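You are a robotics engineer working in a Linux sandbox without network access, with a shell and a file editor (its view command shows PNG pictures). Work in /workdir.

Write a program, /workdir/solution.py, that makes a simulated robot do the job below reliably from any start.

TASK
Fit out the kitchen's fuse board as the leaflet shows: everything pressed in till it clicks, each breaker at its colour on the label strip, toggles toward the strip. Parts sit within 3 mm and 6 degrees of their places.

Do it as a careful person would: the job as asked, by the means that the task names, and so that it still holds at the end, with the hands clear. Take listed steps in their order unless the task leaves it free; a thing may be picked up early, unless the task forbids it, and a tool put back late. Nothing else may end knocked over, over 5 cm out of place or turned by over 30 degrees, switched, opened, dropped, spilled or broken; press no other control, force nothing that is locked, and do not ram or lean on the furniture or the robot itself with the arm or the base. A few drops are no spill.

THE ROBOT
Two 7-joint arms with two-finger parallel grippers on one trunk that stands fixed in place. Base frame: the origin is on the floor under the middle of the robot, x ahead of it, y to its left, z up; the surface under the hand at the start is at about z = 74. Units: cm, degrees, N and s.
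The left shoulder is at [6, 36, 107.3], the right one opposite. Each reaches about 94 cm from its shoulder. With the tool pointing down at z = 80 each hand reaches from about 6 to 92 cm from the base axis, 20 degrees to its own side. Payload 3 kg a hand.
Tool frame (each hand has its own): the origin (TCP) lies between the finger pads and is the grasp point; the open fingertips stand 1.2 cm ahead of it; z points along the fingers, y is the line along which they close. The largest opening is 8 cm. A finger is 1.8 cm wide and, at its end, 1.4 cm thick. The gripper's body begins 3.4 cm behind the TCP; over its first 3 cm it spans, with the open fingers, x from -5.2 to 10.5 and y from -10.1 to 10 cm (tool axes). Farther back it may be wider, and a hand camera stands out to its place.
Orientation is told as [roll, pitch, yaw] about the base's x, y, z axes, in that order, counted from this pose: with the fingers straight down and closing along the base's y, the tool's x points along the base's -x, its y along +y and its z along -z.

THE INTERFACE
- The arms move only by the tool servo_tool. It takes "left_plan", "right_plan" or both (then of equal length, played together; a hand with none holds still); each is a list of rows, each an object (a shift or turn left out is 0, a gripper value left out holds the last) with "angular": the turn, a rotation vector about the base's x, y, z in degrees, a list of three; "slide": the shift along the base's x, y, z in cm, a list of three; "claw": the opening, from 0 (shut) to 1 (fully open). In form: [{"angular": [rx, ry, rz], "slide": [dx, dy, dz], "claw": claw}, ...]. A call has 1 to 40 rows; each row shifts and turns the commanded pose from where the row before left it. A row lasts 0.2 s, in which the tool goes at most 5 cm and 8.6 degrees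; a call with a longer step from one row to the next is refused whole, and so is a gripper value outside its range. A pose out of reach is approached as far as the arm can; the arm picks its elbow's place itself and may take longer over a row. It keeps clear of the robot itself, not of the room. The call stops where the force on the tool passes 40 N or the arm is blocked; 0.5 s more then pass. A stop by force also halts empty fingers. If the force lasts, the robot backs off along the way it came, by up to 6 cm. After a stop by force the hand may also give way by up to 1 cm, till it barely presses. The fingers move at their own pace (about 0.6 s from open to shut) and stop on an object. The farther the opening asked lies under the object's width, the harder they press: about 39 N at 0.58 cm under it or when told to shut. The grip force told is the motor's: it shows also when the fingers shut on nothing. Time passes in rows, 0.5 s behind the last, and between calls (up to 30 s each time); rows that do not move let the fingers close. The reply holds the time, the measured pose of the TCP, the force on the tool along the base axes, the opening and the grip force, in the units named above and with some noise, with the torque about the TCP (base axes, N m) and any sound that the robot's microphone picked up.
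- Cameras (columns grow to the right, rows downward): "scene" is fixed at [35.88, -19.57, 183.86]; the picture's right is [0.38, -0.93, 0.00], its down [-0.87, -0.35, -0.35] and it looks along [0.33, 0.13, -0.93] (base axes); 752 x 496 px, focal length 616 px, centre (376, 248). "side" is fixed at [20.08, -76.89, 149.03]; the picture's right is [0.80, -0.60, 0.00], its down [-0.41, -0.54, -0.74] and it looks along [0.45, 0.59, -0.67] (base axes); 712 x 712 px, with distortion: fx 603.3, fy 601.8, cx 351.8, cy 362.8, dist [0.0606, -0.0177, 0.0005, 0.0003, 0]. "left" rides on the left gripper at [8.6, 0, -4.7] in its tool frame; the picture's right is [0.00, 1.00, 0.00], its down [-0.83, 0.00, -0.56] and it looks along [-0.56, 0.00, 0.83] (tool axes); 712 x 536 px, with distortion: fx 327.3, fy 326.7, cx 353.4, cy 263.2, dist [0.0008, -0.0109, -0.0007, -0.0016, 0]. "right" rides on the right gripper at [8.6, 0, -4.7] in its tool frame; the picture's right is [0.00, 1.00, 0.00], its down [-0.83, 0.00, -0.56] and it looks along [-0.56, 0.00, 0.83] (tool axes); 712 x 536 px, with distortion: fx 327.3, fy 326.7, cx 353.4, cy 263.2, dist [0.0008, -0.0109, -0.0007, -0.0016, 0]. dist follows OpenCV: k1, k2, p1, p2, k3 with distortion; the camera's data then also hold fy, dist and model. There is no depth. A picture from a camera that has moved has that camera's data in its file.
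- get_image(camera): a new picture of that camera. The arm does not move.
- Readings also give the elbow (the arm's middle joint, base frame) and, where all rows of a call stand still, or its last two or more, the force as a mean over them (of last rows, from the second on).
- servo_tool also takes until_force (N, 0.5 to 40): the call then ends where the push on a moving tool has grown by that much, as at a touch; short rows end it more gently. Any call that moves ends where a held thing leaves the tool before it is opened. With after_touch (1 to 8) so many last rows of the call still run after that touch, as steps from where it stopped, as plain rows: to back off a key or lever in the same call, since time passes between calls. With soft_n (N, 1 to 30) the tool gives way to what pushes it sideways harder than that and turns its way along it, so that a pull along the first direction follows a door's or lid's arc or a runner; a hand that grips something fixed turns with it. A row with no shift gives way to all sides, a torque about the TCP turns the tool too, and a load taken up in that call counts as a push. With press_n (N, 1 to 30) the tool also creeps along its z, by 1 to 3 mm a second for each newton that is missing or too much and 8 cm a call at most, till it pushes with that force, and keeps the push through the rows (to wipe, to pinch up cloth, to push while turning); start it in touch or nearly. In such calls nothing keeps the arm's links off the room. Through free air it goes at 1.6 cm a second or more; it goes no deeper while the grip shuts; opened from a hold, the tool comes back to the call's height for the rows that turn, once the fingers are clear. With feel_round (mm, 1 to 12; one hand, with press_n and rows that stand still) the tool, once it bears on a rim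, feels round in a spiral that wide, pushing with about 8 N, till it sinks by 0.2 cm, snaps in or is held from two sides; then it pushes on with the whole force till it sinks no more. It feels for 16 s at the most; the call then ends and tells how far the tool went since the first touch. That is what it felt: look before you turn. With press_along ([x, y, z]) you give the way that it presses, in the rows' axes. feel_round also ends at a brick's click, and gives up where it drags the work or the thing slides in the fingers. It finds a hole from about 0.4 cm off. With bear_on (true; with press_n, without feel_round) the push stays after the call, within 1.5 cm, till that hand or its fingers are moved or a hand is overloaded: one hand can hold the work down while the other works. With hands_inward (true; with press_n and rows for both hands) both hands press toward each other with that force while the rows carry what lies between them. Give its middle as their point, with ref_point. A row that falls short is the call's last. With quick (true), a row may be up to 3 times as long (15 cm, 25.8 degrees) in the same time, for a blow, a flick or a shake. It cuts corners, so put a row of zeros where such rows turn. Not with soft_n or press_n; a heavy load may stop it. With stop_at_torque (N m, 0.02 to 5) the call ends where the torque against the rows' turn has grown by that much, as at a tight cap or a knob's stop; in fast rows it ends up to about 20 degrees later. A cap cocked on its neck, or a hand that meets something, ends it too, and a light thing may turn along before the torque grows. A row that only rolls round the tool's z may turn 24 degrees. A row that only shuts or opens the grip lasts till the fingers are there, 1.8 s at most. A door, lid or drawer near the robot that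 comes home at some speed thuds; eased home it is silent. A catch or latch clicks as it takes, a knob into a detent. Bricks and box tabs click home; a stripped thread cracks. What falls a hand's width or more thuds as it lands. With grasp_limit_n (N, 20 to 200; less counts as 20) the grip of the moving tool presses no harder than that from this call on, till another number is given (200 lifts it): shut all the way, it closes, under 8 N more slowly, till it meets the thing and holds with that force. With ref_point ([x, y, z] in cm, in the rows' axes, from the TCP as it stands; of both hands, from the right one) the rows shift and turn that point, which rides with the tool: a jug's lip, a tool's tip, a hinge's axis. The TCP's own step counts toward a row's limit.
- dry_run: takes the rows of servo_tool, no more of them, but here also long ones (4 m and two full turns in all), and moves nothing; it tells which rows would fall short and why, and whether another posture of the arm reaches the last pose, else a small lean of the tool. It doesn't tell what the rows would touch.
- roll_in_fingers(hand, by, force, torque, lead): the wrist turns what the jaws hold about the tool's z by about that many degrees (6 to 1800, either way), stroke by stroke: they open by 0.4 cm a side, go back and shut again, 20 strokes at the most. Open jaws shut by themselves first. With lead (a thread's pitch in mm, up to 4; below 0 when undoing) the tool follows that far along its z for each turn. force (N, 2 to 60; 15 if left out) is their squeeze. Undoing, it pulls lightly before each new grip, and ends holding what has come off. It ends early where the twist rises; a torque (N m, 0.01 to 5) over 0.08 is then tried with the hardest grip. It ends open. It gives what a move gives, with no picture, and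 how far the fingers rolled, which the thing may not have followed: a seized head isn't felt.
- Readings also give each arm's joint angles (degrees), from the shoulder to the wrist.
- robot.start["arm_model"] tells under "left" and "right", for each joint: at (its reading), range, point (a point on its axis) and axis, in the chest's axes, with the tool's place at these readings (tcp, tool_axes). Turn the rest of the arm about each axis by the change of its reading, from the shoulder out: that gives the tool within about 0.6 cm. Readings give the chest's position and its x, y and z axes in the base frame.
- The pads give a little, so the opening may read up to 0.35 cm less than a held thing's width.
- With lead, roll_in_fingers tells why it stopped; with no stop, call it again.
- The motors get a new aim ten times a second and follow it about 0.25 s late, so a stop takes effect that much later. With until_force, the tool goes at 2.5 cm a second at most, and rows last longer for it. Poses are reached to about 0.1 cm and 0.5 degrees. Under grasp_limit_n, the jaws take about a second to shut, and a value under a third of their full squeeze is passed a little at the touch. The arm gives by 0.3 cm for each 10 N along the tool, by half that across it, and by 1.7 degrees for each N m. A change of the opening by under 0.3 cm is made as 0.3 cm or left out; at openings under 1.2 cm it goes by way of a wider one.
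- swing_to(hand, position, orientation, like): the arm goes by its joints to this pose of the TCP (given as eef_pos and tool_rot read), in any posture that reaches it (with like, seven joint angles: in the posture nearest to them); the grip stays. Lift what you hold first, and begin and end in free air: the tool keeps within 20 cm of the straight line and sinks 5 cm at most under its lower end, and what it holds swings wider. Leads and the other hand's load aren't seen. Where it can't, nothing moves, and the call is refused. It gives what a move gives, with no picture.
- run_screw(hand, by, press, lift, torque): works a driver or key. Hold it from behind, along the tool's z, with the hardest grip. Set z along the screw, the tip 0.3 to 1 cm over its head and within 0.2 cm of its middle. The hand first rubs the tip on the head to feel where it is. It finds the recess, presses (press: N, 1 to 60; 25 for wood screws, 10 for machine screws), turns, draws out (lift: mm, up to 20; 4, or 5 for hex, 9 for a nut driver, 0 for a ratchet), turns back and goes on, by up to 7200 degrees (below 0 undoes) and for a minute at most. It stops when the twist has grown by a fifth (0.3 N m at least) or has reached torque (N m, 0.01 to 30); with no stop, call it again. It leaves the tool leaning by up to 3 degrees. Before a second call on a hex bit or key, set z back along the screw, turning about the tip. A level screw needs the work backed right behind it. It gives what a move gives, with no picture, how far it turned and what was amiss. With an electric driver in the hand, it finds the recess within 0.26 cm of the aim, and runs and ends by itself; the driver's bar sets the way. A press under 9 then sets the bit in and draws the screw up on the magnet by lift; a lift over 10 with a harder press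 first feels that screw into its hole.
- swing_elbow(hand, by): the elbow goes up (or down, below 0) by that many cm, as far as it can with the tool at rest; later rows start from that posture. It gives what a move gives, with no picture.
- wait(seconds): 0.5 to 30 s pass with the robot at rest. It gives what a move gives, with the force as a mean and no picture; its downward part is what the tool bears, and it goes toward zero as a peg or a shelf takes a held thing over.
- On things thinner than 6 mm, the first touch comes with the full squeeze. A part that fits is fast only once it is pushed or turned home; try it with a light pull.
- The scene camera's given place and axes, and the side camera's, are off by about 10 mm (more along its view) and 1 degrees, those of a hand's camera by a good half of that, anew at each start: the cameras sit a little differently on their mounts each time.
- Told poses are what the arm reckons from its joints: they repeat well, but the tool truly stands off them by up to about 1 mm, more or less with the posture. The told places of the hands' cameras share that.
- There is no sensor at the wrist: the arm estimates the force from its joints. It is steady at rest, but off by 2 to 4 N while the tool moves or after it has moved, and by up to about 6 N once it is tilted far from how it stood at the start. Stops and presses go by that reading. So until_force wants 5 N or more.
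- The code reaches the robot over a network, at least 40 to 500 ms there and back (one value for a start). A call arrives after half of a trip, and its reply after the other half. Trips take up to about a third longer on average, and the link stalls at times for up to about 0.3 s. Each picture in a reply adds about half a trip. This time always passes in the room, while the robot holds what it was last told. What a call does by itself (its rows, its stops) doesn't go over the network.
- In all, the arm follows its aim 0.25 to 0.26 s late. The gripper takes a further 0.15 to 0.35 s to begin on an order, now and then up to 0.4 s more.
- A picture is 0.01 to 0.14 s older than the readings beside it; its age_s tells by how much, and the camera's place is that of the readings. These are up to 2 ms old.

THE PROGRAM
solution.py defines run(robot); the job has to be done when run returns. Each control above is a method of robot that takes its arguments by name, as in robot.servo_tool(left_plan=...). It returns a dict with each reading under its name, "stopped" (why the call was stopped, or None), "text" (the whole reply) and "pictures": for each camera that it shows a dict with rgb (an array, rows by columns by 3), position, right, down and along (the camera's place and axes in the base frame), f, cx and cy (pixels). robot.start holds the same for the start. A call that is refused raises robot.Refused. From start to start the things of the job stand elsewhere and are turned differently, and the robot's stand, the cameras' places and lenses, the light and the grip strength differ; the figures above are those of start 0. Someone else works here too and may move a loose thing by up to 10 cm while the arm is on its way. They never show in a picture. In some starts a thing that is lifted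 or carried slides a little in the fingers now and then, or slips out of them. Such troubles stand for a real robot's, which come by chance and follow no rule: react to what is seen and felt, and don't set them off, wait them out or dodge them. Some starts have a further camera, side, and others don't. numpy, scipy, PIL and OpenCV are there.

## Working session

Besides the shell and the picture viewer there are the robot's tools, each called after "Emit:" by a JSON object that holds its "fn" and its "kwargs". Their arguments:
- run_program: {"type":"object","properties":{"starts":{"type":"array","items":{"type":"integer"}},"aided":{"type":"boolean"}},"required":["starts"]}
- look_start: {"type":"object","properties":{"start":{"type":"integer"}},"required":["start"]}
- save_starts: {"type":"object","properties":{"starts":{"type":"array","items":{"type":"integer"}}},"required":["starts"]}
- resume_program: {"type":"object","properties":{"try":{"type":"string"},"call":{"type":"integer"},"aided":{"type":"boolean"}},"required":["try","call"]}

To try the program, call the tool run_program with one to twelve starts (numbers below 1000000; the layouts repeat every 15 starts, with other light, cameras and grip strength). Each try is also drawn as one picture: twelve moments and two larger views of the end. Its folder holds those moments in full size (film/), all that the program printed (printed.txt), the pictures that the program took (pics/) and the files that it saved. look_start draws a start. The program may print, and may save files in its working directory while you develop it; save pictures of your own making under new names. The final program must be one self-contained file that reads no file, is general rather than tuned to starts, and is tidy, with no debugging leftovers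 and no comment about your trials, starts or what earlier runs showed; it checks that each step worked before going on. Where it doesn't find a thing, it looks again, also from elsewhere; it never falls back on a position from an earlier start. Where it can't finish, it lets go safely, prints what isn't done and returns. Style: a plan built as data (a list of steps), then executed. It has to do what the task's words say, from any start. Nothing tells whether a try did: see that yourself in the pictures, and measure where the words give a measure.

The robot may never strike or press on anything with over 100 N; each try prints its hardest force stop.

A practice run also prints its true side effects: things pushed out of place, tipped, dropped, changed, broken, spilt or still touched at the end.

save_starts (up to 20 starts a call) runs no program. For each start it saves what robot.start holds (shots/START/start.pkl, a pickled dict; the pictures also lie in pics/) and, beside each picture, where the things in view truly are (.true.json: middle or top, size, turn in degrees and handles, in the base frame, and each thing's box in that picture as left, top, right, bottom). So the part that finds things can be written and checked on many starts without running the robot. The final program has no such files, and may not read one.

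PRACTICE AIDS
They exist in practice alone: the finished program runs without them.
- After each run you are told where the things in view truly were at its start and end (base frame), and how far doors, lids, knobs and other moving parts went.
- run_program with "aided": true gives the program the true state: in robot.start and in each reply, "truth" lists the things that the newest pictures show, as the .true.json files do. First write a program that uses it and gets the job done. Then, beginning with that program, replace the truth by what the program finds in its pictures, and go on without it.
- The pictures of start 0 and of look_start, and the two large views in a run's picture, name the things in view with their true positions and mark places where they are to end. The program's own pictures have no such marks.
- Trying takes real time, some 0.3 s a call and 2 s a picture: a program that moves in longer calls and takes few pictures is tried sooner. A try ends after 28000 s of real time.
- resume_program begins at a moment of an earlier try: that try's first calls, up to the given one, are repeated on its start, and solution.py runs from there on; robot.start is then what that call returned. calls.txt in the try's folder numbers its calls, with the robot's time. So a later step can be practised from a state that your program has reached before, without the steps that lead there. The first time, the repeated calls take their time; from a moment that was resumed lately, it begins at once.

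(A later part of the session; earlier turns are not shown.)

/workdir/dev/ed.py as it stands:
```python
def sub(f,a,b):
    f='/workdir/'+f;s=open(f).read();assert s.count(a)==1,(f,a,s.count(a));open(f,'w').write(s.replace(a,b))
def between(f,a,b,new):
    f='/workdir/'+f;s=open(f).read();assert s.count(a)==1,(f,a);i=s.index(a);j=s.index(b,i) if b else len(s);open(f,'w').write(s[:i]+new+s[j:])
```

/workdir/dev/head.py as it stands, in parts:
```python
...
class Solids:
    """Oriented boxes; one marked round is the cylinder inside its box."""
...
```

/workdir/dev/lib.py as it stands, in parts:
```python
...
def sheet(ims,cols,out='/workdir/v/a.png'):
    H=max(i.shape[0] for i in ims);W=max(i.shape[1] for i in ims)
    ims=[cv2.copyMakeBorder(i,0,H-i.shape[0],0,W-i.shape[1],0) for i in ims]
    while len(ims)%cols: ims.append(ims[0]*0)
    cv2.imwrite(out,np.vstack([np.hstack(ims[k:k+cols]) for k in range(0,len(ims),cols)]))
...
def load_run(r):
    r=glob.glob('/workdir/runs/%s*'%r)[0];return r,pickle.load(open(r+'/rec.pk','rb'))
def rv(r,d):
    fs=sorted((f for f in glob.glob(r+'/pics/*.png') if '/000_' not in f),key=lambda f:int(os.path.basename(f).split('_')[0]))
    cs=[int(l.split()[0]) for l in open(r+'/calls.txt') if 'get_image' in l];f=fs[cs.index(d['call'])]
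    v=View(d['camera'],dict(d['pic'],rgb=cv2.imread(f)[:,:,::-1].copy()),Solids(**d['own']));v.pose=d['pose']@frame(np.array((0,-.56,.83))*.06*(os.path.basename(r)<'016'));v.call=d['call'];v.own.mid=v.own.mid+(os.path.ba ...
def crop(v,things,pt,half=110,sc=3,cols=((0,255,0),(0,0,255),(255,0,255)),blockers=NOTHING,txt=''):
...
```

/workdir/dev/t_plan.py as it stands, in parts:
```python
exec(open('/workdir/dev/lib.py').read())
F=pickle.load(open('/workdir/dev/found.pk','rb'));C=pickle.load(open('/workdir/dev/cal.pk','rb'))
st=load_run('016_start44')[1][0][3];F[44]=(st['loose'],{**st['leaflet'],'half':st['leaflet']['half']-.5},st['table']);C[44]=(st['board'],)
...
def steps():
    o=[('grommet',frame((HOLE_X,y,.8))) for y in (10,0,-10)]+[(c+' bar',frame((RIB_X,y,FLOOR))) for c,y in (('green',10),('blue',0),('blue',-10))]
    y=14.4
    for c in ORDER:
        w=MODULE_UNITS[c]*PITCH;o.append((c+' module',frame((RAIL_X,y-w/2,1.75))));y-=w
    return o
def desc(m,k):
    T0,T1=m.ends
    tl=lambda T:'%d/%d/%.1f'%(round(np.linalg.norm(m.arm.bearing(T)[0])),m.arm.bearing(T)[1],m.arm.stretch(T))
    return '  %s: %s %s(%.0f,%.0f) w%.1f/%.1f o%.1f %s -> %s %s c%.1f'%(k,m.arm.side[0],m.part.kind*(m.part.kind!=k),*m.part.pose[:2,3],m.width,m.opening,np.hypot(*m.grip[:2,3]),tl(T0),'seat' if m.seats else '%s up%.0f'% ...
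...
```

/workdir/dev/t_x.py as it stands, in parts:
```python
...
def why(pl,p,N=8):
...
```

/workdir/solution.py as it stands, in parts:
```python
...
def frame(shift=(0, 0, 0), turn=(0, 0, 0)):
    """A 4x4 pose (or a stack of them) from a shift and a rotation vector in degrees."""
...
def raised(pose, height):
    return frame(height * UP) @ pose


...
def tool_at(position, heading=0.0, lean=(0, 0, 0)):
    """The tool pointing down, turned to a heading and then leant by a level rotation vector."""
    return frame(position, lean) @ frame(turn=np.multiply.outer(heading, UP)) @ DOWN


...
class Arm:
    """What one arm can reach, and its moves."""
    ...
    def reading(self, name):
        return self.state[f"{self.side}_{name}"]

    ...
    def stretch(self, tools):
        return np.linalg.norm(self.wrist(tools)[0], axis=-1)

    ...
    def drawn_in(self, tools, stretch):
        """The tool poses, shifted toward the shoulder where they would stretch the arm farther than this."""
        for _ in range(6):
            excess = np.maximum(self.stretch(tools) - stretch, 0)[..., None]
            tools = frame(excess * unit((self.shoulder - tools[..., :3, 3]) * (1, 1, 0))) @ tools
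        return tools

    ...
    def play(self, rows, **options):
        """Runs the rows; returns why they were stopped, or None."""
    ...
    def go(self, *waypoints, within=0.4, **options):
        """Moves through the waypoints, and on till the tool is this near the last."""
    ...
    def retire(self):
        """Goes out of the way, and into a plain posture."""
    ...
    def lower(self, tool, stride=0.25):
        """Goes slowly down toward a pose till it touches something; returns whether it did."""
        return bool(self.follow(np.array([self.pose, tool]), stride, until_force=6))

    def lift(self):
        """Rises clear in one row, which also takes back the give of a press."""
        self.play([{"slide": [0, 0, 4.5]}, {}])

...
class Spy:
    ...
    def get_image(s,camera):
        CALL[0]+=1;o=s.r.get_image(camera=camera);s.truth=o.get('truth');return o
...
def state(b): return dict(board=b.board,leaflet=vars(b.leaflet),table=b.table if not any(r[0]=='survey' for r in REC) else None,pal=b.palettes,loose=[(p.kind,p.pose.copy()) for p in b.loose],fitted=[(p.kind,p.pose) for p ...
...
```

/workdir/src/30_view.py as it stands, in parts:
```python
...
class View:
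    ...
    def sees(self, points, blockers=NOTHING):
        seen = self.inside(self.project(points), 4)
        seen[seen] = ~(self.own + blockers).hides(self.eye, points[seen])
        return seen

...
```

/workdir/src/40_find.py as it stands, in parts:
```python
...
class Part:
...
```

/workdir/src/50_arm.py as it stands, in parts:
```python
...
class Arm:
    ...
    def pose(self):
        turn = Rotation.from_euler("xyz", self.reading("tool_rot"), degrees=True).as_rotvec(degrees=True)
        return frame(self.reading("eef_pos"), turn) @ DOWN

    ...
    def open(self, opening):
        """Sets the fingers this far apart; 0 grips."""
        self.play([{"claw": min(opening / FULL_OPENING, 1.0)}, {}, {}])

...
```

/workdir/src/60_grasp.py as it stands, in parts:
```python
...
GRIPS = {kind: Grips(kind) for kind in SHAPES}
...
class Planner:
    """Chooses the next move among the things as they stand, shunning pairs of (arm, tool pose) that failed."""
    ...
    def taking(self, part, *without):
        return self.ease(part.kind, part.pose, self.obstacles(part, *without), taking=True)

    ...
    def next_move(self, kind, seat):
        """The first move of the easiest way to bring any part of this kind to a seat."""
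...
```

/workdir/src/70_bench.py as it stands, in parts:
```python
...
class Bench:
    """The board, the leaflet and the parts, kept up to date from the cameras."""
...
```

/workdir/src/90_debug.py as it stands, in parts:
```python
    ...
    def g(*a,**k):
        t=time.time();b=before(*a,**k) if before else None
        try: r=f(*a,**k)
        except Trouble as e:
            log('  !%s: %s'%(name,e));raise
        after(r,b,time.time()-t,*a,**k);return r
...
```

```bash
cd /workdir && for s in 59 64 65 56; do echo == $s; grep -v '^    c' runs/020_start$s/log.txt | grep -n -B4 -A2 '!' | grep -v 'parts t' | cut -c1-190 | head -34; done
```

```text
== 59
1-board [ 74.99 -17.03  74.  ]/[ 0.   0.  -0.1] {'left': array([-0.22,  0.26, -0.26,  0.3 ,  0.14, -0.15]), 'right': array([ 0.05, -0.21,  0.14,  0.6 , -0.08, -0.41])} t90
3-MOVE c41 for grommet left hole: right grommet [ 77.35 -60.16  74.82] w3.0/4.6 tilt20 head68 st67.5 -> SEAT tilt20 head-0 st68.9 cost 2.2 t20.3
4-  place [0.04 0.02 0.  ]/[-0. -0. -0.] share 1.00 True
5:  !take: the fingers did not close on the grommet as they should
7-MOVE c89 for grommet left hole: right grommet [ 69.5  -63.7   74.82] w3.0/4.6 tilt20 head50 st60.0 -> SEAT tilt20 head-0 st68.9 cost 2.2 t12.5
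--
31-  seat [-0.01  0.03  0.02] [0.02 0.   0.01] share 1.00
32-  hold [-0.02  0.02  0.02]/[ 0.1  0.3 -0. ] share 0.87 of 1
33-  seat [-0.    0.03  0.03] [-0.08  0.03  0.04] share 0.73
34-  PRESS grommet touch [0.08 0.02 0.14]/[-0.2 -0.2  0.1] end [ 0.09  0.04 -0.01]/[-0.2 -1.   0.2] click True
35:  !choose: no grip on the green bar was found
37:  !choose: no grip on the green bar was found
39-MOVE c249 for green bar left rib: right orange module [ 75.79 -45.78  77.63] w4.5/6.1 tilt0 head100 st62.1 -> [ 77.49 -60.03] tilt0 head-0 st66.7 cost 44.5 t13.9
--
61-  place [ 0.01  0.11 -0.  ]/[-0.   0.   0.1] share 0.82 True
62-  hold [-0.03  0.05  0.04]/[-0.1  0.1 -0. ] share 0.96 of 1
63-MOVE c371 for green bar left rib: right black module [ 71.49 -42.03  77.64] w4.5/6.1 tilt0 head30 st57.1 -> [ 71.49 -42.03] tilt0 head30 st57.1 cost 32.5 t3.0
64-  place [ 0.03  0.06 -0.  ]/[-0.   0.  -0.1] share 0.86 True
65:  !set_down: the part left the fingers
67:  !choose: no grip on the green bar was found
69:  !choose: no grip on the green bar was found
71:  !choose: no grip on the green bar was found
73:  !choose: no grip on the green bar was found
== 64
1-board [ 75. -17.  74.]/[ 0.  0. -0.] {'left': array([ 0.14, -0.41, -0.92,  0.31,  0.1 ,  0.22]), 'right': array([ 0.1 ,  0.35, -0.17,  0.24, -0.07,  0.19])} t84
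3-MOVE c41 for grommet left hole: right grommet [ 72.81 -61.89  74.82] w3.0/4.6 tilt20 head32 st60.4 -> SEAT tilt20 head-0 st68.9 cost 2.2 t24.3
4-  place [ 0.   -0.02 -0.  ]/[0. 0. 0.] share 1.00 True
5:  !press_home: the part left the fingers
7-MOVE c87 for grommet left hole: left grommet [77.48 28.21 74.82] w3.0/4.6 tilt0 head-74 st64.1 -> [59.5 -9. ] tilt0 head0 st62.1 cost 11.9 t6.5
--
23-  seat [-0.01  0.04  0.03] [-0.02 -0.01  0.04] share 0.99
24-  hold [-0.07  0.    0.02]/[-0.1  0.2  0. ] share 0.96 of 1
25-  seat [0.01 0.04 0.06] [ 0.02 -0.01  0.02] share 0.92
26-  PRESS grommet touch [0.07 0.06 0.14]/[0.  0.  0.1] end [ 0.11  0.05 -0.03]/[ 0.2 -1.   0.1] click True
27:  !choose: no grip on the grommet was found
29:  !choose: no grip on the grommet was found
31:  !choose: no grip on the grommet was found
33:  !choose: no grip on the grommet was found
35:  !choose: no grip on the grommet was found
37:  !choose: no grip on the grommet was found
39:  !choose: no grip on the grommet was found
== 65
39-  seat [0.04 0.09 0.04] [ 0.02  0.03 -0.05] share 0.92
40-  PRESS green bar touch [0.07 0.03 0.09]/[-0.2  0.2  0.3] end [ 0.06  0.02 -0.05]/[-0.2  0.1 -0. ] click True
41-MOVE c175 for blue bar middle rib: left blue bar [83.84 21.37 75.07] w7.0/8.0 tilt6 head21 st69.6 -> [ 59.5 -13.5] tilt5 head0 st63.8 cost 12.9 t12.2
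42-  place [0. 0. 0.]/[ 0. -0.  0.] share 0.33 False
43:  !reach: the blue bar is not where it was seen
45-MOVE c219 for blue bar middle rib: left blue bar [83.85 21.38 75.07] w7.0/8.0 tilt6 head-159 st69.6 -> [ 59.5 -13.5] tilt5 head-180 st63.8 cost 12.9 t7.2
--
56-  place [ 0.04 -0.07 -0.  ]/[-0.  0. -0.] share 0.82 True
57-  hold [0.02 0.08 0.03]/[ 0.4  0.  -0.2] share 0.92 of 3
58-MOVE c274 for blue bar right rib: left blue bar [90.99 11.31 75.25] w7.0/8.0 tilt35 head-175 st71.7 -> [ 59.5 -13.5] tilt35 head-195 st57.2 cost 27.6 t1.6
59-  place [-0.03  0.   -0.  ]/[-0. -0. -0.] share 0.83 True
60:  !take: the fingers did not close on the blue bar as they should
62:  !choose: no grip on the blue bar was found
64:  !choose: no grip on the blue bar was found
66:  !choose: no grip on the blue bar was found
68:  !choose: no grip on the blue bar was found
70:  !choose: no grip on the blue bar was found
72:  !choose: no grip on the blue bar was found
== 56
55-  place [ 0.07  0.03 -0.  ]/[-0. -0.  0.] share 0.87 True
56-  hold [-0.05  0.    0.02]/[ 0.2 -0.  -0.1] share 0.92 of 1
57-MOVE c243 for blue bar right rib: right blue bar [ 59.49 -13.49  75.25] w7.0/8.0 tilt0 head0 st50.5 -> SEAT tilt0 head0 st65.0 cost 0.6 t10.0
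58-  place [0. 0. 0.]/[0. 0. 0.] share 0.28 False
59:  !reach: the blue bar is not where it was seen
61-MOVE c286 for blue bar right rib: right blue bar [ 59.2  -20.04  75.25] w7.0/8.0 tilt0 head180 st48.0 -> SEAT tilt0 head180 st65.0 cost 1.0 t11.3
--
130-  seat [-0.07 -0.    0.02] [ 0.   -0.01  0.01] share 0.95
131-  PRESS purple module touch [-0.   -0.03  0.12]/[-0.4  0.2  0.1] end [-0.07  0.06 -0.02]/[-0.7 -0.   0.1] click True
132-MOVE c491 for purple module label 10 of the strip: right purple module [ 62.41 -47.71  77.63] w4.5/6.1 tilt0 head109 st49.4 -> SEAT tilt0 head90 st57.7 cost 0.9 t0.3
133-  place [-0.06 -0.01 -0.  ]/[0.  0.  0.9] share 0.86 True
134:  !press_home: the part left the fingers
136-MOVE c541 for purple module label 10 of the strip: right purple module [ 61.92 -48.2   77.63] w4.5/6.1 tilt0 head-66 st49.0 -> SEAT tilt0 head-90 st57.7 cost 2.1 t8.5
--
161-  place [ 0.01  0.01 -0.  ]/[-0.  -0.   0.3] share 0.85 True
162-  hold [ 0.01 -0.08 -0.03]/[-2.2 -0.2  0.4] share 0.89 of 29
163-MOVE c637 for white module label 13 of the strip: right white module [62.49 15.01 77.3 ] w4.5/6.1 tilt0 head60 st67.3 -> SEAT tilt0 head90 st57.1 cost 0.9 t5.4
164-  place [-0.13  0.1   0.  ]/[-0.  -0.  -0.6] share 0.82 True
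165:  !press_home: the part left the fingers
167:  !choose: no grip on the white module was found
169:  !choose: no grip on the white module was found
171:  !choose: no grip on the white module was found
173:  !choose: no grip on the white module was found
175:  !choose: no grip on the white module was found
177:  !choose: no grip on the white module was found
```

```bash
cd /workdir && export OMP_NUM_THREADS=1; grep 'parts t' runs/020_start56/log.txt | tail -3 | cut -c1-200;  grep 'parts t' runs/020_start64/log.txt | tail -2 | grep -o 'gro[^)]*)'; grep 'parts t' runs/020_start59/log.txt | grep -o '\(greb\|blau\)([^)]*)' | tr '\n' ' '; cat > dev/t_s.py <<'E'
NOX=1
exec(open('/workdir/dev/t_x.py').read())
def state_of(run,i=-1):
    r,rec=load_run(run);S=[x for x in rec if x[0]=='survey'];st=S[i][3];table=S[0][3]['table']
    b=Bench.__new__(Bench);b.arms=arms;b.board=st['board'];b.table=table;b.leaflet=Solids(**st['leaflet']);b.palettes=st['pal'];b.rng=np.random.default_rng(0)
    b.loose=[Part(*p) for p in st['loose']];b.fitted=[Part(*p) for p in st['fitted']];b.run=r;b.rec=S[i]
    return b
def plan_of(b): return Planner(arms,b.table,b.ground,b.fixed,b.loose,[])
E
cat > /tmp/a.py <<'E'
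exec(open('/workdir/dev/t_s.py').read())
import resource
b=state_of('020_start56');pl=plan_of(b);p=b.loose[0];print(p.pose.round(2));why(pl,p,3)
print(pl.taking(p).min((1,2)),resource.getrusage(0).ru_maxrss/1e3)
t=time.time();m=pl.next_move(p.kind,b.board@steps()[-1][1]);print(desc(m,p.kind),time.time()-t,resource.getrusage(0).ru_maxrss/1e3)
print({k:g.costs.shape for k,g in GRIPS.items()})
E
python3 /tmp/a.py
```

```text
parts t3 missing [] whiu(107.6,28.6,-76 q0.38 z79.5 up[0.27 0.7  0.66])
parts t3 missing [] whiu(105.9,27.9,-85 q0.37 z80.5 up[0.2  0.74 0.64])
parts t3 missing [] whiu(105.7,26.7,-80 q0.33 z80.4 up[0.3  0.7  0.65])
grom(75.9,-32.3,-19 q0.45 z75.8 up[-0.5  -0.65  0.57])
grom(76.0,-32.2,7 q0.57 z75.7 up[-0.53 -0.23  0.81])
greb(93.6,-36.8,-16 q0.48) blau(76.6,-38.7,-5 q0.60) blau(60.1,2.2,8 q0.58) greb(93.5,-36.8,-17 q0.46) blau(76.6,-38.7,-5 q0.63) blau(60.1,2.2,7 q0.62) greb(93.5,-36.8,-17 q0.47) blau(76.6,-38.7,-5 q0.63) blau(60.0,2.2,7 q0.64) greb(93.5,-36.8,-16 q0.44) blau(76.6,-38.7,-5 q0.59) blau(60.0,2.2,8 q0.63) greb(93.5,-36.8,-17 q0.48) blau(60.1,2.2,8 q0.59) blau(67.0,-44.7,-73 q0.50 z75.8 up[-0.01  1.    0.01]) greb(93.6,-36.8,-17 q0.45) blau(60.0,2.2,7 q0.59) blau(67.1,-44.7,-80 q0.20 z75.3 up[-0.04  0.53 -0.85]) greb(93.5,-36.8,-17 q0.46) blau(60.1,2.2,8 q0.60) blau(67.0,-44.8,-73 q0.45 z75.8 up[-0.01  1.    0.01]) greb(93.5,-36.8,-16 q0.45) blau(60.1,2.2,7 q0.60) blau(67.0,-44.8,-73 q0.54 z75.8 up[-0.    1.    0.01]) [[  0.04   0.67  -0.74 108.2 ]
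 [ -0.95   0.25   0.17  26.13]
 [  0.3    0.7    0.65  78.27]
 [  0.     0.     0.     1.  ]]
white module [105.747  26.696  80.412] -79.80149653255306
[inf inf] 114.156
  white module: r (108,26) w4.5/6.1 o0.4 41/176/123.1 -> seat 85/-89/66.1 cinf 4.650812864303589 166.856
{'red module': (1, 462), 'black module': (1, 462), 'purple module': (1, 532), 'blue module': (1, 532), 'orange module': (1, 532), 'green module': (1, 532), 'white module': (1, 560), 'green bar': (7, 2456), 'blue bar': (7, 2456), 'grommet': (24, 288)}
```

```bash
cd /workdir && awk '/MOVE c144/,/did not click/' runs/020_start44/log.txt | cut -c1-210 | sed -n '6,48p'; cat runs/020*/log.txt | grep 'PRESS grommet' | awk '{print $0}' | sed 's/PRESS grommet//' | grep -o 'end.*' | tr -d '[]' | awk '{print $4}' | cut -d/ -f1 | sort -n | tr '\n' ' '
```

```text
    c149 r n17 until=6  [59.38, -13.74, 76.16] [-0.4, -4.9, 29.9] F [-1.2, 0.3, -0.2] op 4.54 0.0 t 306.7 
    c150 r n2 until=8  [59.33, -13.73, 76.15] [0.0, -5.2, 29.8] F [-0.2, 0.7, 0.7] op 4.54 0.0 t 307.7 
    c151 r n3  [59.33, -13.72, 76.15] [0.0, -5.2, 29.9] F [-0.3, 0.7, 0.8] op 2.84 46.8 t 309.3 
    c152 r n12  [83.26, -27.01, 85.08] [0.0, -5.1, -0.1] F [-0.8, 0.5, 1.2] op 2.84 47.1 t 312.3 
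  hold [ 0.14  0.02 -0.03]/[-0.  -1.3 -0. ] share 0.91 of 1
  seat [-0.03 -0.    0.03] [0.   0.   0.02] share 0.99
    c154 r n2  [83.09, -27.01, 85.02] [0.2, -3.6, 0.4] F [-1.0, -0.2, -0.7] op 2.84 47.2 t 313.5 
    c155 r n15 until=6  [83.09, -26.99, 78.5] [0.2, -3.6, -0.1] F [1.9, 0.5, -0.2] op 2.84 46.7 t 317.1 
  hold [-0.03 -0.02  0.03]/[-0.  -0.1 -0. ] share 0.95 of 1
  seat [-0.05 -0.02  0.04] [-0.06  0.02  0.03] share 0.73
    c157 r n2 until=12  [83.11, -27.09, 78.49] [-0.4, -3.6, 0.0] F [0.3, -0.4, 0.7] op 2.84 46.4 t 318.2 
    c158 r n2 until=12  [83.11, -26.99, 78.52] [0.1, -3.6, -0.1] F [0.1, 1.1, 0.5] op 2.84 46.9 t 319.2 
    c159 r n8 until=6  [83.18, -26.98, 77.23] [0.1, -3.6, -0.1] F [-0.6, 1.4, -1.2] op 2.84 47.1 t 321.3 ['stopped in row 8 (right hand): the force on the tool changed by as much as was asked; the ']
    c160 r n10 press=30  [83.22, -27.01, 76.83] [0.3, -4.7, 0.0] F [-2.3, -0.5, 28.8] op 2.86 46.7 t 323.9 
  PRESS grommet touch [0.01 0.03 0.29]/[ 0.1  0.  -0.1] end [ 0.1   0.01 -0.11]/[ 0.3 -1.1  0. ] click False
    c161 r n5  [83.23, -27.0, 76.85] [0.1, -4.6, 0.0] F [-3.6, -0.1, 5.1] op 2.86 47.2 t 325.4 ['stops so far: 1, the hardest at 40 N', 'stopped in row 5 (right hand): the force on the tool passed its limit at 
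    c162 r n2  [83.26, -27.03, 81.2] [0.1, -4.7, -0.1] F [-0.1, 1.1, 0.5] op 2.86 47.4 t 326.5 ['stops so far: 1, the hardest at 40 N']
  hold [ 0.03 -0.01  0.21]/[-0. -1. -0.] share 0.94 of 1
  seat [-0.04 -0.03  0.03] [ 0.02  0.   -0.01] share 0.98
    c164 r n2 until=12  [83.1, -27.04, 78.3] [0.2, -2.7, 0.0] F [0.9, -0.1, 1.3] op 2.86 46.9 t 328.6 ['stops so far: 1, the hardest at 40 N']
    c165 r n8 until=6  [83.23, -27.03, 76.89] [0.2, -2.7, 0.0] F [0.0, 0.5, -0.9] op 2.86 47.0 t 330.9 ['stops so far: 1, the hardest at 40 N', 'stopped in row 8 (right hand): the force on the tool changed by a
    c166 r n10 press=30  [83.24, -27.02, 76.82] [0.2, -3.9, 0.0] F [0.6, 0.8, 29.1] op 2.86 46.8 t 333.5 ['stops so far: 1, the hardest at 40 N']
  PRESS grommet touch [ 0.06 -0.03  0.15]/[ 0.1 -0.   0. ] end [ 0.11 -0.02  0.08]/[ 0.1 -1.2  0. ] click False
    c167 r n5  [83.25, -27.0, 76.85] [0.0, -3.8, 0.0] F [-4.1, -0.7, 2.1] op 2.86 47.1 t 334.9 ['stops so far: 2, the hardest at 42 N', 'stopped in row 5 (right hand): the force on the tool passed its limit at 
    c168 r n2  [83.28, -27.0, 81.2] [0.0, -3.9, 0.0] F [-1.5, 0.2, -1.1] op 2.86 46.8 t 336.0 ['stops so far: 2, the hardest at 42 N']
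  hold [0.03 0.   0.  ]/[-0.  -0.4 -0. ] share 0.94 of 1
  seat [-0.03 -0.01  0.04] [ 0.03  0.   -0.01] share 1.00
    c170 r n2 until=12  [83.15, -27.04, 78.32] [0.2, -2.3, -0.1] F [0.3, -0.5, 1.5] op 2.86 46.8 t 338.2 ['stops so far: 2, the hardest at 42 N']
    c171 r n2 until=12  [83.15, -27.06, 78.22] [0.2, -2.3, -0.1] F [-1.1, 0.6, 2.6] op 2.86 47.1 t 339.2 ['stops so far: 2, the hardest at 42 N']
    c172 r n2 until=12  [83.03, -27.03, 78.32] [0.2, -2.3, 0.0] F [-0.1, 0.8, 0.6] op 2.86 46.6 t 340.2 ['stops so far: 2, the hardest at 42 N']
    c173 r n8 until=6  [83.23, -26.98, 76.88] [-0.3, -1.9, 0.0] F [0.3, 0.0, 2.1] op 2.86 46.8 t 342.4 ['stops so far: 2, the hardest at 42 N', 'stopped in row 8 (right hand): the force on the tool changed by a
    c174 r n10 press=30  [83.27, -26.98, 76.79] [-0.2, -2.8, 0.0] F [-2.7, 0.2, 29.3] op 2.84 46.6 t 345.0 ['stops so far: 2, the hardest at 42 N']
  PRESS grommet touch [0.07 0.01 0.14]/[-0.4  0.3  0. ] end [0.14 0.01 0.06]/[-0.3 -0.6  0. ] click False
    c175 r n5  [83.28, -26.99, 76.82] [-0.1, -2.6, 0.1] F [-5.8, -1.4, 4.9] op 2.84 46.8 t 346.4 ['stops so far: 3, the hardest at 45 N', 'stopped in row 5 (right hand): the force on the tool passed its limit a
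    c176 r n2  [83.33, -27.01, 81.16] [0.0, -2.7, 0.1] F [-0.9, 0.5, 0.6] op 2.84 46.5 t 347.6 ['stops so far: 3, the hardest at 45 N']
  !press_home: the grommet did not click
-0.13 -0.11 -0.11 -0.07 -0.07 -0.06 -0.06 -0.05 -0.04 -0.04 -0.03 -0.03 -0.02 -0.02 -0.02 -0.01 -0.01 -0.01 -0.01 -0.01 -0.01 -0. -0. -0. 0. 0. 0.01 0.01 0.02 0.02 0.04 0.04 0.05 0.06 0.07 0.08 0.09 0.19 
```

```bash
cd /workdir && grep -B3 -A3 '!take' runs/020_start65/log.txt | cut -c1-170; grep -n '!choose' -B2 runs/020_start64/log.txt | head -4 | cut -c1-170; cat > dev/x_drag.py <<'E'

def show(tag,a): print(tag,a.reading('eef_pos'),a.reading('tool_rot'),a.reading('ft_force'),(a.state['stopped'] or '')[:60])
def truth_near(robot,a,pt):
    o=robot.get_image(camera='scene');print('   truth',[(t['name'],t['centre'],t.get('yaw')) for t in o['truth'] if np.hypot(*(np.array(t['centre'][:2])-pt[:2]))<7 and 'board' not in t['name']])
def drag(robot,a,pt,heading,tilt,shift,force):
    pt=np.array(pt,float);tool=tool_at((0,0,0),heading)@frame(turn=(0,tilt,0))
    tips=np.array([(x,0,1.2) for x in(-.9,.9)])@tool[:3,:3].T;tip=tips[tips[:,2].argmin()] if tilt else tips.mean(0)
    tool[:3,3]=pt-tip;print('stretch',a.stretch(tool),tool[:3,2].round(2))
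    a.open(0);a.go(raised(a.pose,max(96-a.pose[2,3],0)),a.drawn_in(raised(tool,96-tool[2,3]),70),raised(tool,3));show('over',a);truth_near(robot,a,pt)
    print(a.lower(raised(tool,-1)));show('touch',a)
    n=int(np.linalg.norm(shift)/.3)
    a.play([{}]*3+[{'slide':[shift[0]/n,shift[1]/n,0]}]*n+[{}],press_n=force,press_along=[0,0,-1]);show('dragged',a)
    a.lift();truth_near(robot,a,pt)
def run(robot):
    L,R=Arm(robot,'left'),Arm(robot,'right');print(robot.start['t'])
    if robot.start['t']>450:
        R.retire();drag(robot,L,(93.78,19.38,76.7),-11,45,(-4,.8),8)
    else:
        L.retire();drag(robot,R,(76.2,-32.1,77.2),0,0,(0,3),8)
        drag(robot,R,(88.4,-40,76.7),0,20,(-3,0),6)
E
cat src/[0-8]*.py dev/x_drag.py > solution.py
```

```text
    c279 l n20 until=6  [90.08, 11.3, 75.81] [0.2, 35.2, -175.2] F [1.1, -2.6, 2.4] op 8.0 0.1 t 654.9 
    c280 l n2 until=8  [90.03, 11.17, 75.82] [0.3, 34.7, -174.6] F [1.0, -1.5, 2.3] op 8.0 0.1 t 656.3 
    c281 l n3  [90.02, 11.17, 75.82] [0.3, 34.7, -174.6] F [0.9, -1.6, 2.3] op 0.0 36.2 t 658.6 
  !take: the fingers did not close on the blue bar as they should
    c282 l n3  [90.02, 11.17, 75.82] [0.3, 34.7, -174.6] F [1.0, -1.8, 2.4] op 8.0 0.0 t 660.8 
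    c283 l n5  [90.07, 11.2, 88.06] [0.4, 34.8, -174.6] F [0.4, -2.2, 2.0] op 8.0 0.1 t 662.7 
    c284 r n3  [39.92, -63.04, 103.4] [0.1, 0.1, 0.0] F [-1.4, 0.1, -0.3] op 8.0 0.0 t 664.2 
136-    c155 r n3  [83.2, -17.0, 77.08] [0.1, -7.0, 0.0] F [-1.1, 1.3, 1.9] op 4.61 0.1 t 335.9 
137-    c156 r n2  [82.74, -17.14, 79.64] [-0.1, -6.1, 0.1] F [-1.4, 0.4, 2.8] op 4.61 0.1 t 336.9 
138:  !choose: no grip on the grommet was found
--
```

Emit:
{"fn": "resume_program", "kwargs": {"try": "020_start65", "call": 284, "aided": true}}

```text
start 65: the program crashed; ended at 676 s after 4 calls; force stops 0; side effects: none; picture: runs/021_start65/film.png
truly, at the start (base frame, cm): cable grommet middle [74.5, 25.5, 74.8], turned -90.0 degrees; cable grommet middle [65.1, -58.3, 74.8], turned -86.0 degrees; cable grommet middle [93.1, -47.9, 74.8], turned -96.0 degrees; green earth bar middle [89.1, -33.1, 75.2], turned -77.0 degrees; blue neutral bar middle [91.0, 11.3, 75.2], turned -70.0 degrees; blue neutral bar middle [83.9, 21.3, 75.2], turned -69.0 degrees; red main switch middle [77.3, 4.8, 77.6], turned -83.0 degrees; black trip switch middle [63.1, 4.2, 77.6], turned -65.0 degrees; purple breaker middle [61.6, -47.6, 77.6], turned -80.0 degrees; blue breaker middle [61.1, 17.0, 77.6], turned -86.0 degrees; orange breaker middle [74.0, -44.7, 77.6], turned -94.0 degrees; green breaker middle [72.1, 21.4, 77.6], turned -89.0 degrees; white blank middle [73.6, 31.2, 77.3], turned -117.0 degrees; black trip switch middle [73.2, -39.0, 77.6], turned -110.0 degrees; purple breaker middle [64.7, 12.0, 77.6], turned -107.0 degrees; purple breaker middle [62.8, -52.8, 77.6], turned -74.0 degrees
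truly, at the end (base frame, cm): cable grommet middle [83.2, -17.0, 75.7], turned -174.0 degrees; cable grommet middle [83.2, -7.0, 75.7], turned -139.0 degrees; cable grommet middle [83.2, -27.0, 75.7], turned -152.0 degrees; green earth bar middle [78.6, -7.0, 76.8], turned -90.0 degrees; blue neutral bar middle [94.9, 16.6, 75.2], turned -68.0 degrees; blue neutral bar middle [78.6, -17.0, 76.8], turned -90.0 degrees; red main switch middle [77.3, 4.8, 77.6], turned -83.0 degrees; black trip switch middle [63.1, 4.2, 77.6], turned -65.0 degrees; purple breaker middle [61.6, -47.6, 77.6], turned -80.0 degrees; blue breaker middle [61.1, 17.0, 77.6], turned -86.0 degrees; orange breaker middle [74.0, -44.7, 77.6], turned -94.0 degrees; green breaker middle [72.1, 21.4, 77.6], turned -89.0 degrees; white blank middle [73.6, 31.2, 77.3], turned -117.0 degrees; black trip switch middle [73.2, -39.0, 77.6], turned -110.0 degrees; purple breaker middle [64.7, 12.0, 77.6], turned -107.0 degrees; purple breaker middle [62.8, -52.8, 77.6], turned -74.0 degrees
664.2
stretch 98.30347587363586 [-0.69  0.13 -0.71]
Traceback (most recent call last):
  File "solution.py", line 1502, in run
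    R.retire();drag(robot,L,(93.78,19.38,76.7),-11,45,(-4,.8),8)
               ~~~~^^^^^^^^^^^^^^^^^^^^^^^^^^^^^^^^^^^^^^^^^^^^^
  File "solution.py", line 1494, in drag
    a.open(0);a.go(raised(a.pose,max(96-a.pose[2,3],0)),a.drawn_in(raised(tool,96-tool[2,3]),70),raised(tool,3));show('over',a);truth_near(robot,a,pt)
              ~~~~^^^^^^^^^^^^^^^^^^^^^^^^^^^^^^^^^^^^^^^^^^^^^^^^^^^^^^^^^^^^^^^^^^^^^^^^^^^^^^^^^^^^^^^^^^^^^^
  File "solution.py", line 848, in go
    raise Trouble("the arm did not get there")
<run_path>.Trouble: the arm did not get there
```

Emit:
{"fn": "resume_program", "kwargs": {"try": "020_start64", "call": 156, "aided": true}}

```text
start 64: the program crashed; ended at 356 s after 11 calls; force stops 0; side effects: none; picture: runs/022_start64/film.png
truly, at the start (base frame, cm): cable grommet middle [77.5, 28.3, 74.8], turned -97.0 degrees; cable grommet middle [72.8, -62.0, 74.8], turned -92.0 degrees; cable grommet middle [91.8, -56.7, 74.8], turned -118.0 degrees; green earth bar middle [88.4, -40.0, 75.2], turned -72.0 degrees; blue neutral bar middle [82.3, 8.8, 75.2], turned -76.0 degrees; blue neutral bar middle [85.1, 22.7, 75.2], turned -65.0 degrees; red main switch middle [74.3, 7.4, 77.6], turned -85.0 degrees; black trip switch middle [63.9, 6.5, 77.6], turned -114.0 degrees; purple breaker middle [59.4, -46.2, 77.6], turned -77.0 degrees; blue breaker middle [60.6, 17.9, 77.6], turned -86.0 degrees; orange breaker middle [76.0, -48.0, 77.6], turned -112.0 degrees; green breaker middle [71.1, 20.9, 77.6], turned -87.0 degrees; white blank middle [59.7, 27.2, 77.3], turned -76.0 degrees; black trip switch middle [75.6, -37.8, 77.6], turned -82.0 degrees; purple breaker middle [63.2, 13.1, 77.6], turned -94.0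 degrees; purple breaker middle [59.0, -53.5, 77.6], turned -95.0 degrees
truly, at the end (base frame, cm): cable grommet middle [83.2, -7.0, 75.7], turned -66.0 degrees; cable grommet middle [76.3, -29.4, 76.3], turned 12.0 degrees; cable grommet middle [83.2, -17.0, 75.7], turned -168.0 degrees; green earth bar middle [88.4, -40.0, 75.2], turned -72.0 degrees; blue neutral bar middle [82.3, 8.8, 75.2], turned -76.0 degrees; blue neutral bar middle [85.1, 22.7, 75.2], turned -65.0 degrees; red main switch middle [74.3, 7.4, 77.6], turned -85.0 degrees; black trip switch middle [63.9, 6.5, 77.6], turned -114.0 degrees; purple breaker middle [59.4, -46.2, 77.6], turned -77.0 degrees; blue breaker middle [60.6, 17.9, 77.6], turned -86.0 degrees; orange breaker middle [76.0, -48.0, 77.6], turned -112.0 degrees; green breaker middle [71.1, 20.9, 77.6], turned -87.0 degrees; white blank middle [59.7, 27.2, 77.3], turned -76.0 degrees; black trip switch middle [75.6, -37.8, 77.6], turned -82.0 degrees; purple breaker middle [63.2, 13.1, 77.6], turned -94.0 degrees; purple breaker middle [59.0, -53.5, 77.6], turned -95.0 degrees
336.9
stretch 62.05298644754823 [ 0.  0. -1.]
over [76.2, -32.07, 81.37] [0.2, -0.2, -0.1] [-0.7, 0.5, 4.2] 
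   truth [('cable grommet', [76.2, -32.1, 76.3], 12.0), ('black trip switch', [75.6, -37.8, 77.6], -82.0)]
True
touch [76.18, -32.07, 78.41] [-0.1, 0.2, -0.1] [-0.5, -0.8, 3.0] stopped in row 15 (right hand): the force on the tool change
dragged [76.28, -29.26, 78.39] [-0.3, 0.0, -0.2] [0.8, -5.1, 8.3] 
   truth [('cable grommet', [76.3, -29.4, 76.3], 12.0), ('black trip switch', [75.6, -37.8, 77.6], -82.0)]
stretch 81.1411067962735 [-0.34  0.   -0.94]
Traceback (most recent call last):
  File "solution.py", line 1505, in run
    drag(robot,R,(88.4,-40,76.7),0,20,(-3,0),6)
    ~~~~^^^^^^^^^^^^^^^^^^^^^^^^^^^^^^^^^^^^^^^
  File "solution.py", line 1494, in drag
    a.open(0);a.go(raised(a.pose,max(96-a.pose[2,3],0)),a.drawn_in(raised(tool,96-tool[2,3]),70),raised(tool,3));show('over',a);truth_near(robot,a,pt)
              ~~~~^^^^^^^^^^^^^^^^^^^^^^^^^^^^^^^^^^^^^^^^^^^^^^^^^^^^^^^^^^^^^^^^^^^^^^^^^^^^^^^^^^^^^^^^^^^^^^
  File "solution.py", line 848, in go
    raise Trouble("the arm did not get there")
<run_path>.Trouble: the arm did not get there
```

```bash
cd /workdir && sed -i 's/,-11,45,(-4,.8),8)/,169,45,(-4,.8),8)/; s/76.7),0,20,(-3,0),6)/76.7),180,25,(-3,0),6)/' dev/x_drag.py && cat src/[0-8]*.py dev/x_drag.py > solution.py
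```

```text
(no output)
```

Emit:
{"fn": "resume_program", "kwargs": {"try": "020_start65", "call": 284, "aided": true}}

```text
start 65: the program ran to its end; ended at 679 s after 7 calls; force stops 0; side effects: none; picture: runs/023_start65/film.png
truly, at the start (base frame, cm): cable grommet middle [74.5, 25.5, 74.8], turned -90.0 degrees; cable grommet middle [65.1, -58.3, 74.8], turned -86.0 degrees; cable grommet middle [93.1, -47.9, 74.8], turned -96.0 degrees; green earth bar middle [89.1, -33.1, 75.2], turned -77.0 degrees; blue neutral bar middle [91.0, 11.3, 75.2], turned -70.0 degrees; blue neutral bar middle [83.9, 21.3, 75.2], turned -69.0 degrees; red main switch middle [77.3, 4.8, 77.6], turned -83.0 degrees; black trip switch middle [63.1, 4.2, 77.6], turned -65.0 degrees; purple breaker middle [61.6, -47.6, 77.6], turned -80.0 degrees; blue breaker middle [61.1, 17.0, 77.6], turned -86.0 degrees; orange breaker middle [74.0, -44.7, 77.6], turned -94.0 degrees; green breaker middle [72.1, 21.4, 77.6], turned -89.0 degrees; white blank middle [73.6, 31.2, 77.3], turned -117.0 degrees; black trip switch middle [73.2, -39.0, 77.6], turned -110.0 degrees; purple breaker middle [64.7, 12.0, 77.6], turned -107.0 degrees; purple breaker middle [62.8, -52.8, 77.6], turned -74.0 degrees
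truly, at the end (base frame, cm): cable grommet middle [83.2, -17.0, 75.7], turned -174.0 degrees; cable grommet middle [83.2, -7.0, 75.7], turned -139.0 degrees; cable grommet middle [83.2, -27.0, 75.7], turned -152.0 degrees; green earth bar middle [78.6, -7.0, 76.8], turned -90.0 degrees; blue neutral bar middle [94.9, 16.6, 75.2], turned -68.0 degrees; blue neutral bar middle [78.6, -17.0, 76.8], turned -90.0 degrees; red main switch middle [77.3, 4.8, 77.6], turned -83.0 degrees; black trip switch middle [63.1, 4.2, 77.6], turned -65.0 degrees; purple breaker middle [61.6, -47.6, 77.6], turned -80.0 degrees; blue breaker middle [61.1, 17.0, 77.6], turned -86.0 degrees; orange breaker middle [74.0, -44.7, 77.6], turned -94.0 degrees; green breaker middle [71.9, 21.9, 77.6], turned -91.0 degrees; white blank middle [73.6, 31.2, 77.3], turned -117.0 degrees; black trip switch middle [73.2, -39.0, 77.6], turned -110.0 degrees; purple breaker middle [64.7, 12.0, 77.6], turned -107.0 degrees; purple breaker middle [62.8, -52.8, 77.6], turned -74.0 degrees
664.2
stretch 71.3278425792011 [ 0.69 -0.13 -0.71]
over [93.58, 19.46, 81.17] [-0.4, 45.0, 168.5] [1.4, -1.3, 2.0] 
   truth [('blue neutral bar', [94.9, 16.6, 75.2], -68.0)]
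True
touch [94.12, 19.27, 79.37] [0.3, 46.2, 169.2] [1.3, -1.1, 3.8] stopped in row 16 (left hand): the arm was blocked (forearm 
dragged [93.63, 19.34, 80.19] [0.7, 47.5, 169.7] [1.1, -1.8, 3.3] stopped in row 8 (left hand): the arm was blocked (forearm o
   truth [('blue neutral bar', [94.9, 16.6, 75.2], -68.0)]
```

```bash
cd /workdir && export OMP_NUM_THREADS=1; python3 - <<'E'
exec(open('dev/ed.py').read())
sub('dev/lib.py',"def rv(r,d):","def rv(r,d):\n    if isinstance(r,tuple): r=r[0]")
E
cat > /tmp/a.py <<'E'
exec(open('/workdir/dev/t_s.py').read())
ims=[]
for run,pt,kind in (('020_start56',(67.2,16.4,75),'white module'),('020_start56',(106,27,80),'white module'),('020_start64',(76.2,-32.1,76.3),'grommet')):
    b=state_of(run);V=[rv(b.run,d) for d in b.rec[1]];pt=np.array(pt,float)
    V=sorted((v for v in V if v.sees(pt[None])[0]),key=lambda v:np.linalg.norm(v.eye-pt))[:4]
    ims+=[crop(v,[(p.shape,p.pose) for p in b.loose if p.kind==kind],pt,half=80 if kind!='grommet' else 40,sc=2 if kind!='grommet' else 4) for v in V]
sheet(ims,4)
E
python3 /tmp/a.py
```

```text
(no output)
```

View /workdir/v/a.png

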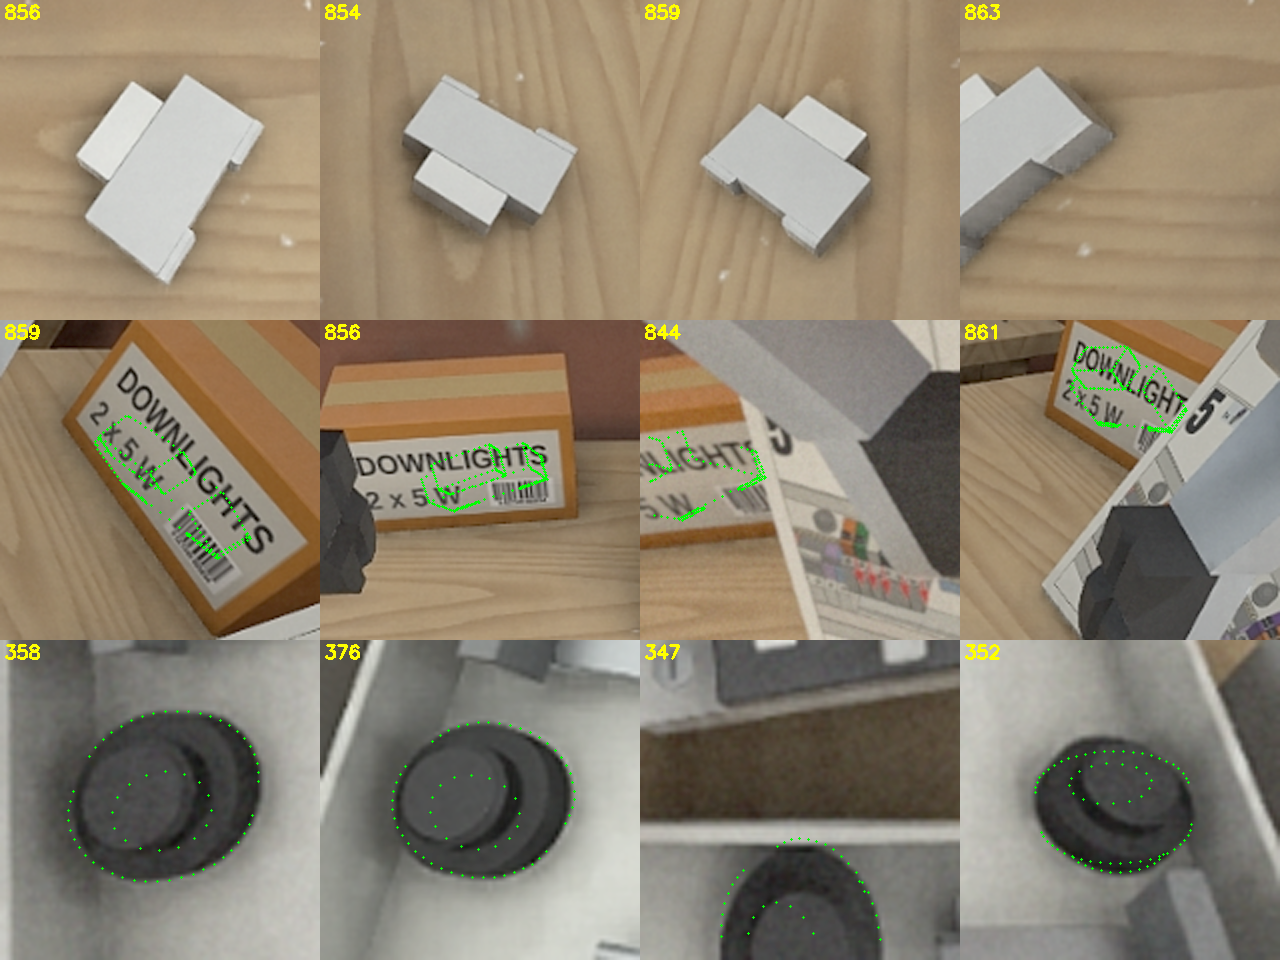

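```bash
cd /workdir && for f in runs/020*/log.txt runs/01[3-6]*/log.txt; do grep -B1 'left the tool\|stopped in row.*what the' $f | grep -v '^--' | sed 's/F \[.*op//' | cut -c1-150; done | head -70; grep -h 'left the' runs/020_start66/calls.txt | head -2
```

```text
    c243 r n3  [59.24, -8.71, 75.5] [-0.1, 0.0, 27.8]  6.93 48.1 t 582.3 
    c244 r n12  [60.65, -10.07, 85.13] [-0.1, -0.1, 25.8] ped in row 4 (right hand): the held thing left the tool; the commanded pose is now the']
    c498 r n3  [62.5, -47.96, 79.97] [0.1, 0.0, 109.8] s so far: 1, the hardest at 40 N']
    c499 r n12  [62.51, -48.01, 90.66] [0.0, 0.1, 109.8] ped in row 4 (right hand): the held thing left the tool; the commanded pose is now the']
    c645 r n3  [62.34, 14.9, 79.98] [-0.3, 0.1, 59.4] s so far: 1, the hardest at 40 N']
    c646 r n19  [62.28, 14.86, 90.57] [-0.3, 0.0, 59.4] ped in row 4 (right hand): the held thing left the tool; the commanded pose is now the']
    c378 r n3  [71.35, -42.17, 80.05] [-0.4, 0.2, 29.6]  4.5 44.2 t 729.9 
    c379 r n5  [71.26, -42.11, 89.28] [0.0, -0.2, 30.1] ped in row 4 (right hand): the held thing left the tool; the commanded pose is now the']
    c239 r n3  [61.5, 5.55, 80.04] [0.1, -0.1, 105.3]  4.51 39.6 t 559.6 
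    c240 r n10  [61.49, 5.52, 89.82] [-0.2, -0.1, 105.4] ped in row 4 (right hand): the held thing left the tool; the commanded pose is now the']
    c48 r n3  [72.88, -61.88, 76.28] [0.1, -20.0, 31.9]  2.84 42.2 t 103.0 
    c49 r n20  [79.99, -24.35, 85.75] [0.0, -19.0, 9.9] ped in row 15 (right hand): the held thing left the tool; the commanded pose is now th']
    c262 l n3  [78.6, 2.63, 79.98] [-0.2, -10.2, -7.4]  3.55 37.5 t 590.0 
    c263 l n7  [77.14, 1.05, 88.85] [0.0, -10.1, -6.1] ped in row 4 (left hand): the held thing left the tool; the commanded pose is now the ']
    c415 r n3  [66.41, -41.18, 80.05] [0.3, 0.2, 78.1]  4.49 38.0 t 916.9 
    c416 r n13  [66.33, -41.19, 89.16] [0.0, 0.2, 78.1] ped in row 4 (right hand): the held thing left the tool; the commanded pose is now the']
    c634 l n2  [62.31, 14.71, 89.31] [0.3, -0.4, -120.0]  4.51 37.9 t 1404.5 
    c635 l n19 until=6  [62.33, 14.71, 87.26] [0.3, -0.4, -120.0] ped in row 5 (left hand): the held thing left the tool; the commanded pose is now th
    c206 r n3  [59.52, -9.04, 75.54] [0.1, 0.0, 0.3]  6.91 43.0 t 423.7 
    c207 r n10  [61.31, -9.74, 85.03] [0.1, 0.0, 0.4] ped in row 4 (right hand): the held thing left the tool; the commanded pose is now the']
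    c336 r n3  [59.77, 5.98, 79.95] [-0.2, 0.1, 78.5]  4.5 42.5 t 680.0 
    c337 r n11  [61.84, 3.42, 91.12] [0.1, 0.2, 80.6] ped in row 6 (right hand): the held thing left the tool; the commanded pose is now the']
    c327 l n3  [79.07, 21.05, 80.06] [0.0, -4.9, -91.6] s so far: 2, the hardest at 43 N']
    c328 l n13  [74.66, 29.23, 89.33] [-0.1, -4.4, -65.6] ped in row 7 (left hand): the held thing left the tool; the commanded pose is now the ']
    c643 r n3  [73.36, -38.44, 80.0] [-0.1, 0.0, 93.7] s so far: 3, the hardest at 43 N']
    c644 r n9  [73.22, -37.24, 90.32] [0.3, 0.1, 93.8] ped in row 4 (right hand): the held thing left the tool; the commanded pose is now the']
    c814 l n3  [74.51, 32.86, 79.91] [-0.1, 0.0, -68.4] s so far: 3, the hardest at 43 N']
    c815 l n12  [72.9, 30.45, 89.4] [0.1, 0.3, -75.4] ped in row 5 (left hand): the held thing left the tool; the commanded pose is now the ']
    c276 r n3  [63.1, 20.53, 80.16] [0.2, -10.2, 96.7]  4.45 47.9 t 557.8 
    c277 r n15  [63.14, 20.53, 90.73] [0.0, -10.3, 96.7] ped in row 4 (right hand): the held thing left the tool; the commanded pose is now the']
    c611 l n2  [65.25, 11.76, 89.29] [-0.1, -0.4, -120.1]  4.51 47.8 t 1224.5 
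    c612 l n19 until=6  [65.3, 11.79, 81.45] [0.2, -0.7, -120.1] ped in row 17 (left hand): the held thing left the tool; the commanded pose is now th
    c159 l n3  [82.4, 25.29, 75.87] [1.6, 1.1, -110.7]  1.32 40.1 t 366.2 
    c160 l n16  [59.5, -9.02, 85.1] [0.1, -0.1, -90.0] ped in row 16 (left hand): the held thing left the tool; the commanded pose is now the']
    c438 l n3  [86.05, 6.26, 75.83] [0.1, -29.8, -51.4]  1.33 40.2 t 1029.8 
    c439 l n14  [77.21, -0.3, 85.12] [-0.2, -29.3, -44.2] ped in row 7 (left hand): the held thing left the tool; the commanded pose is now the ']
```

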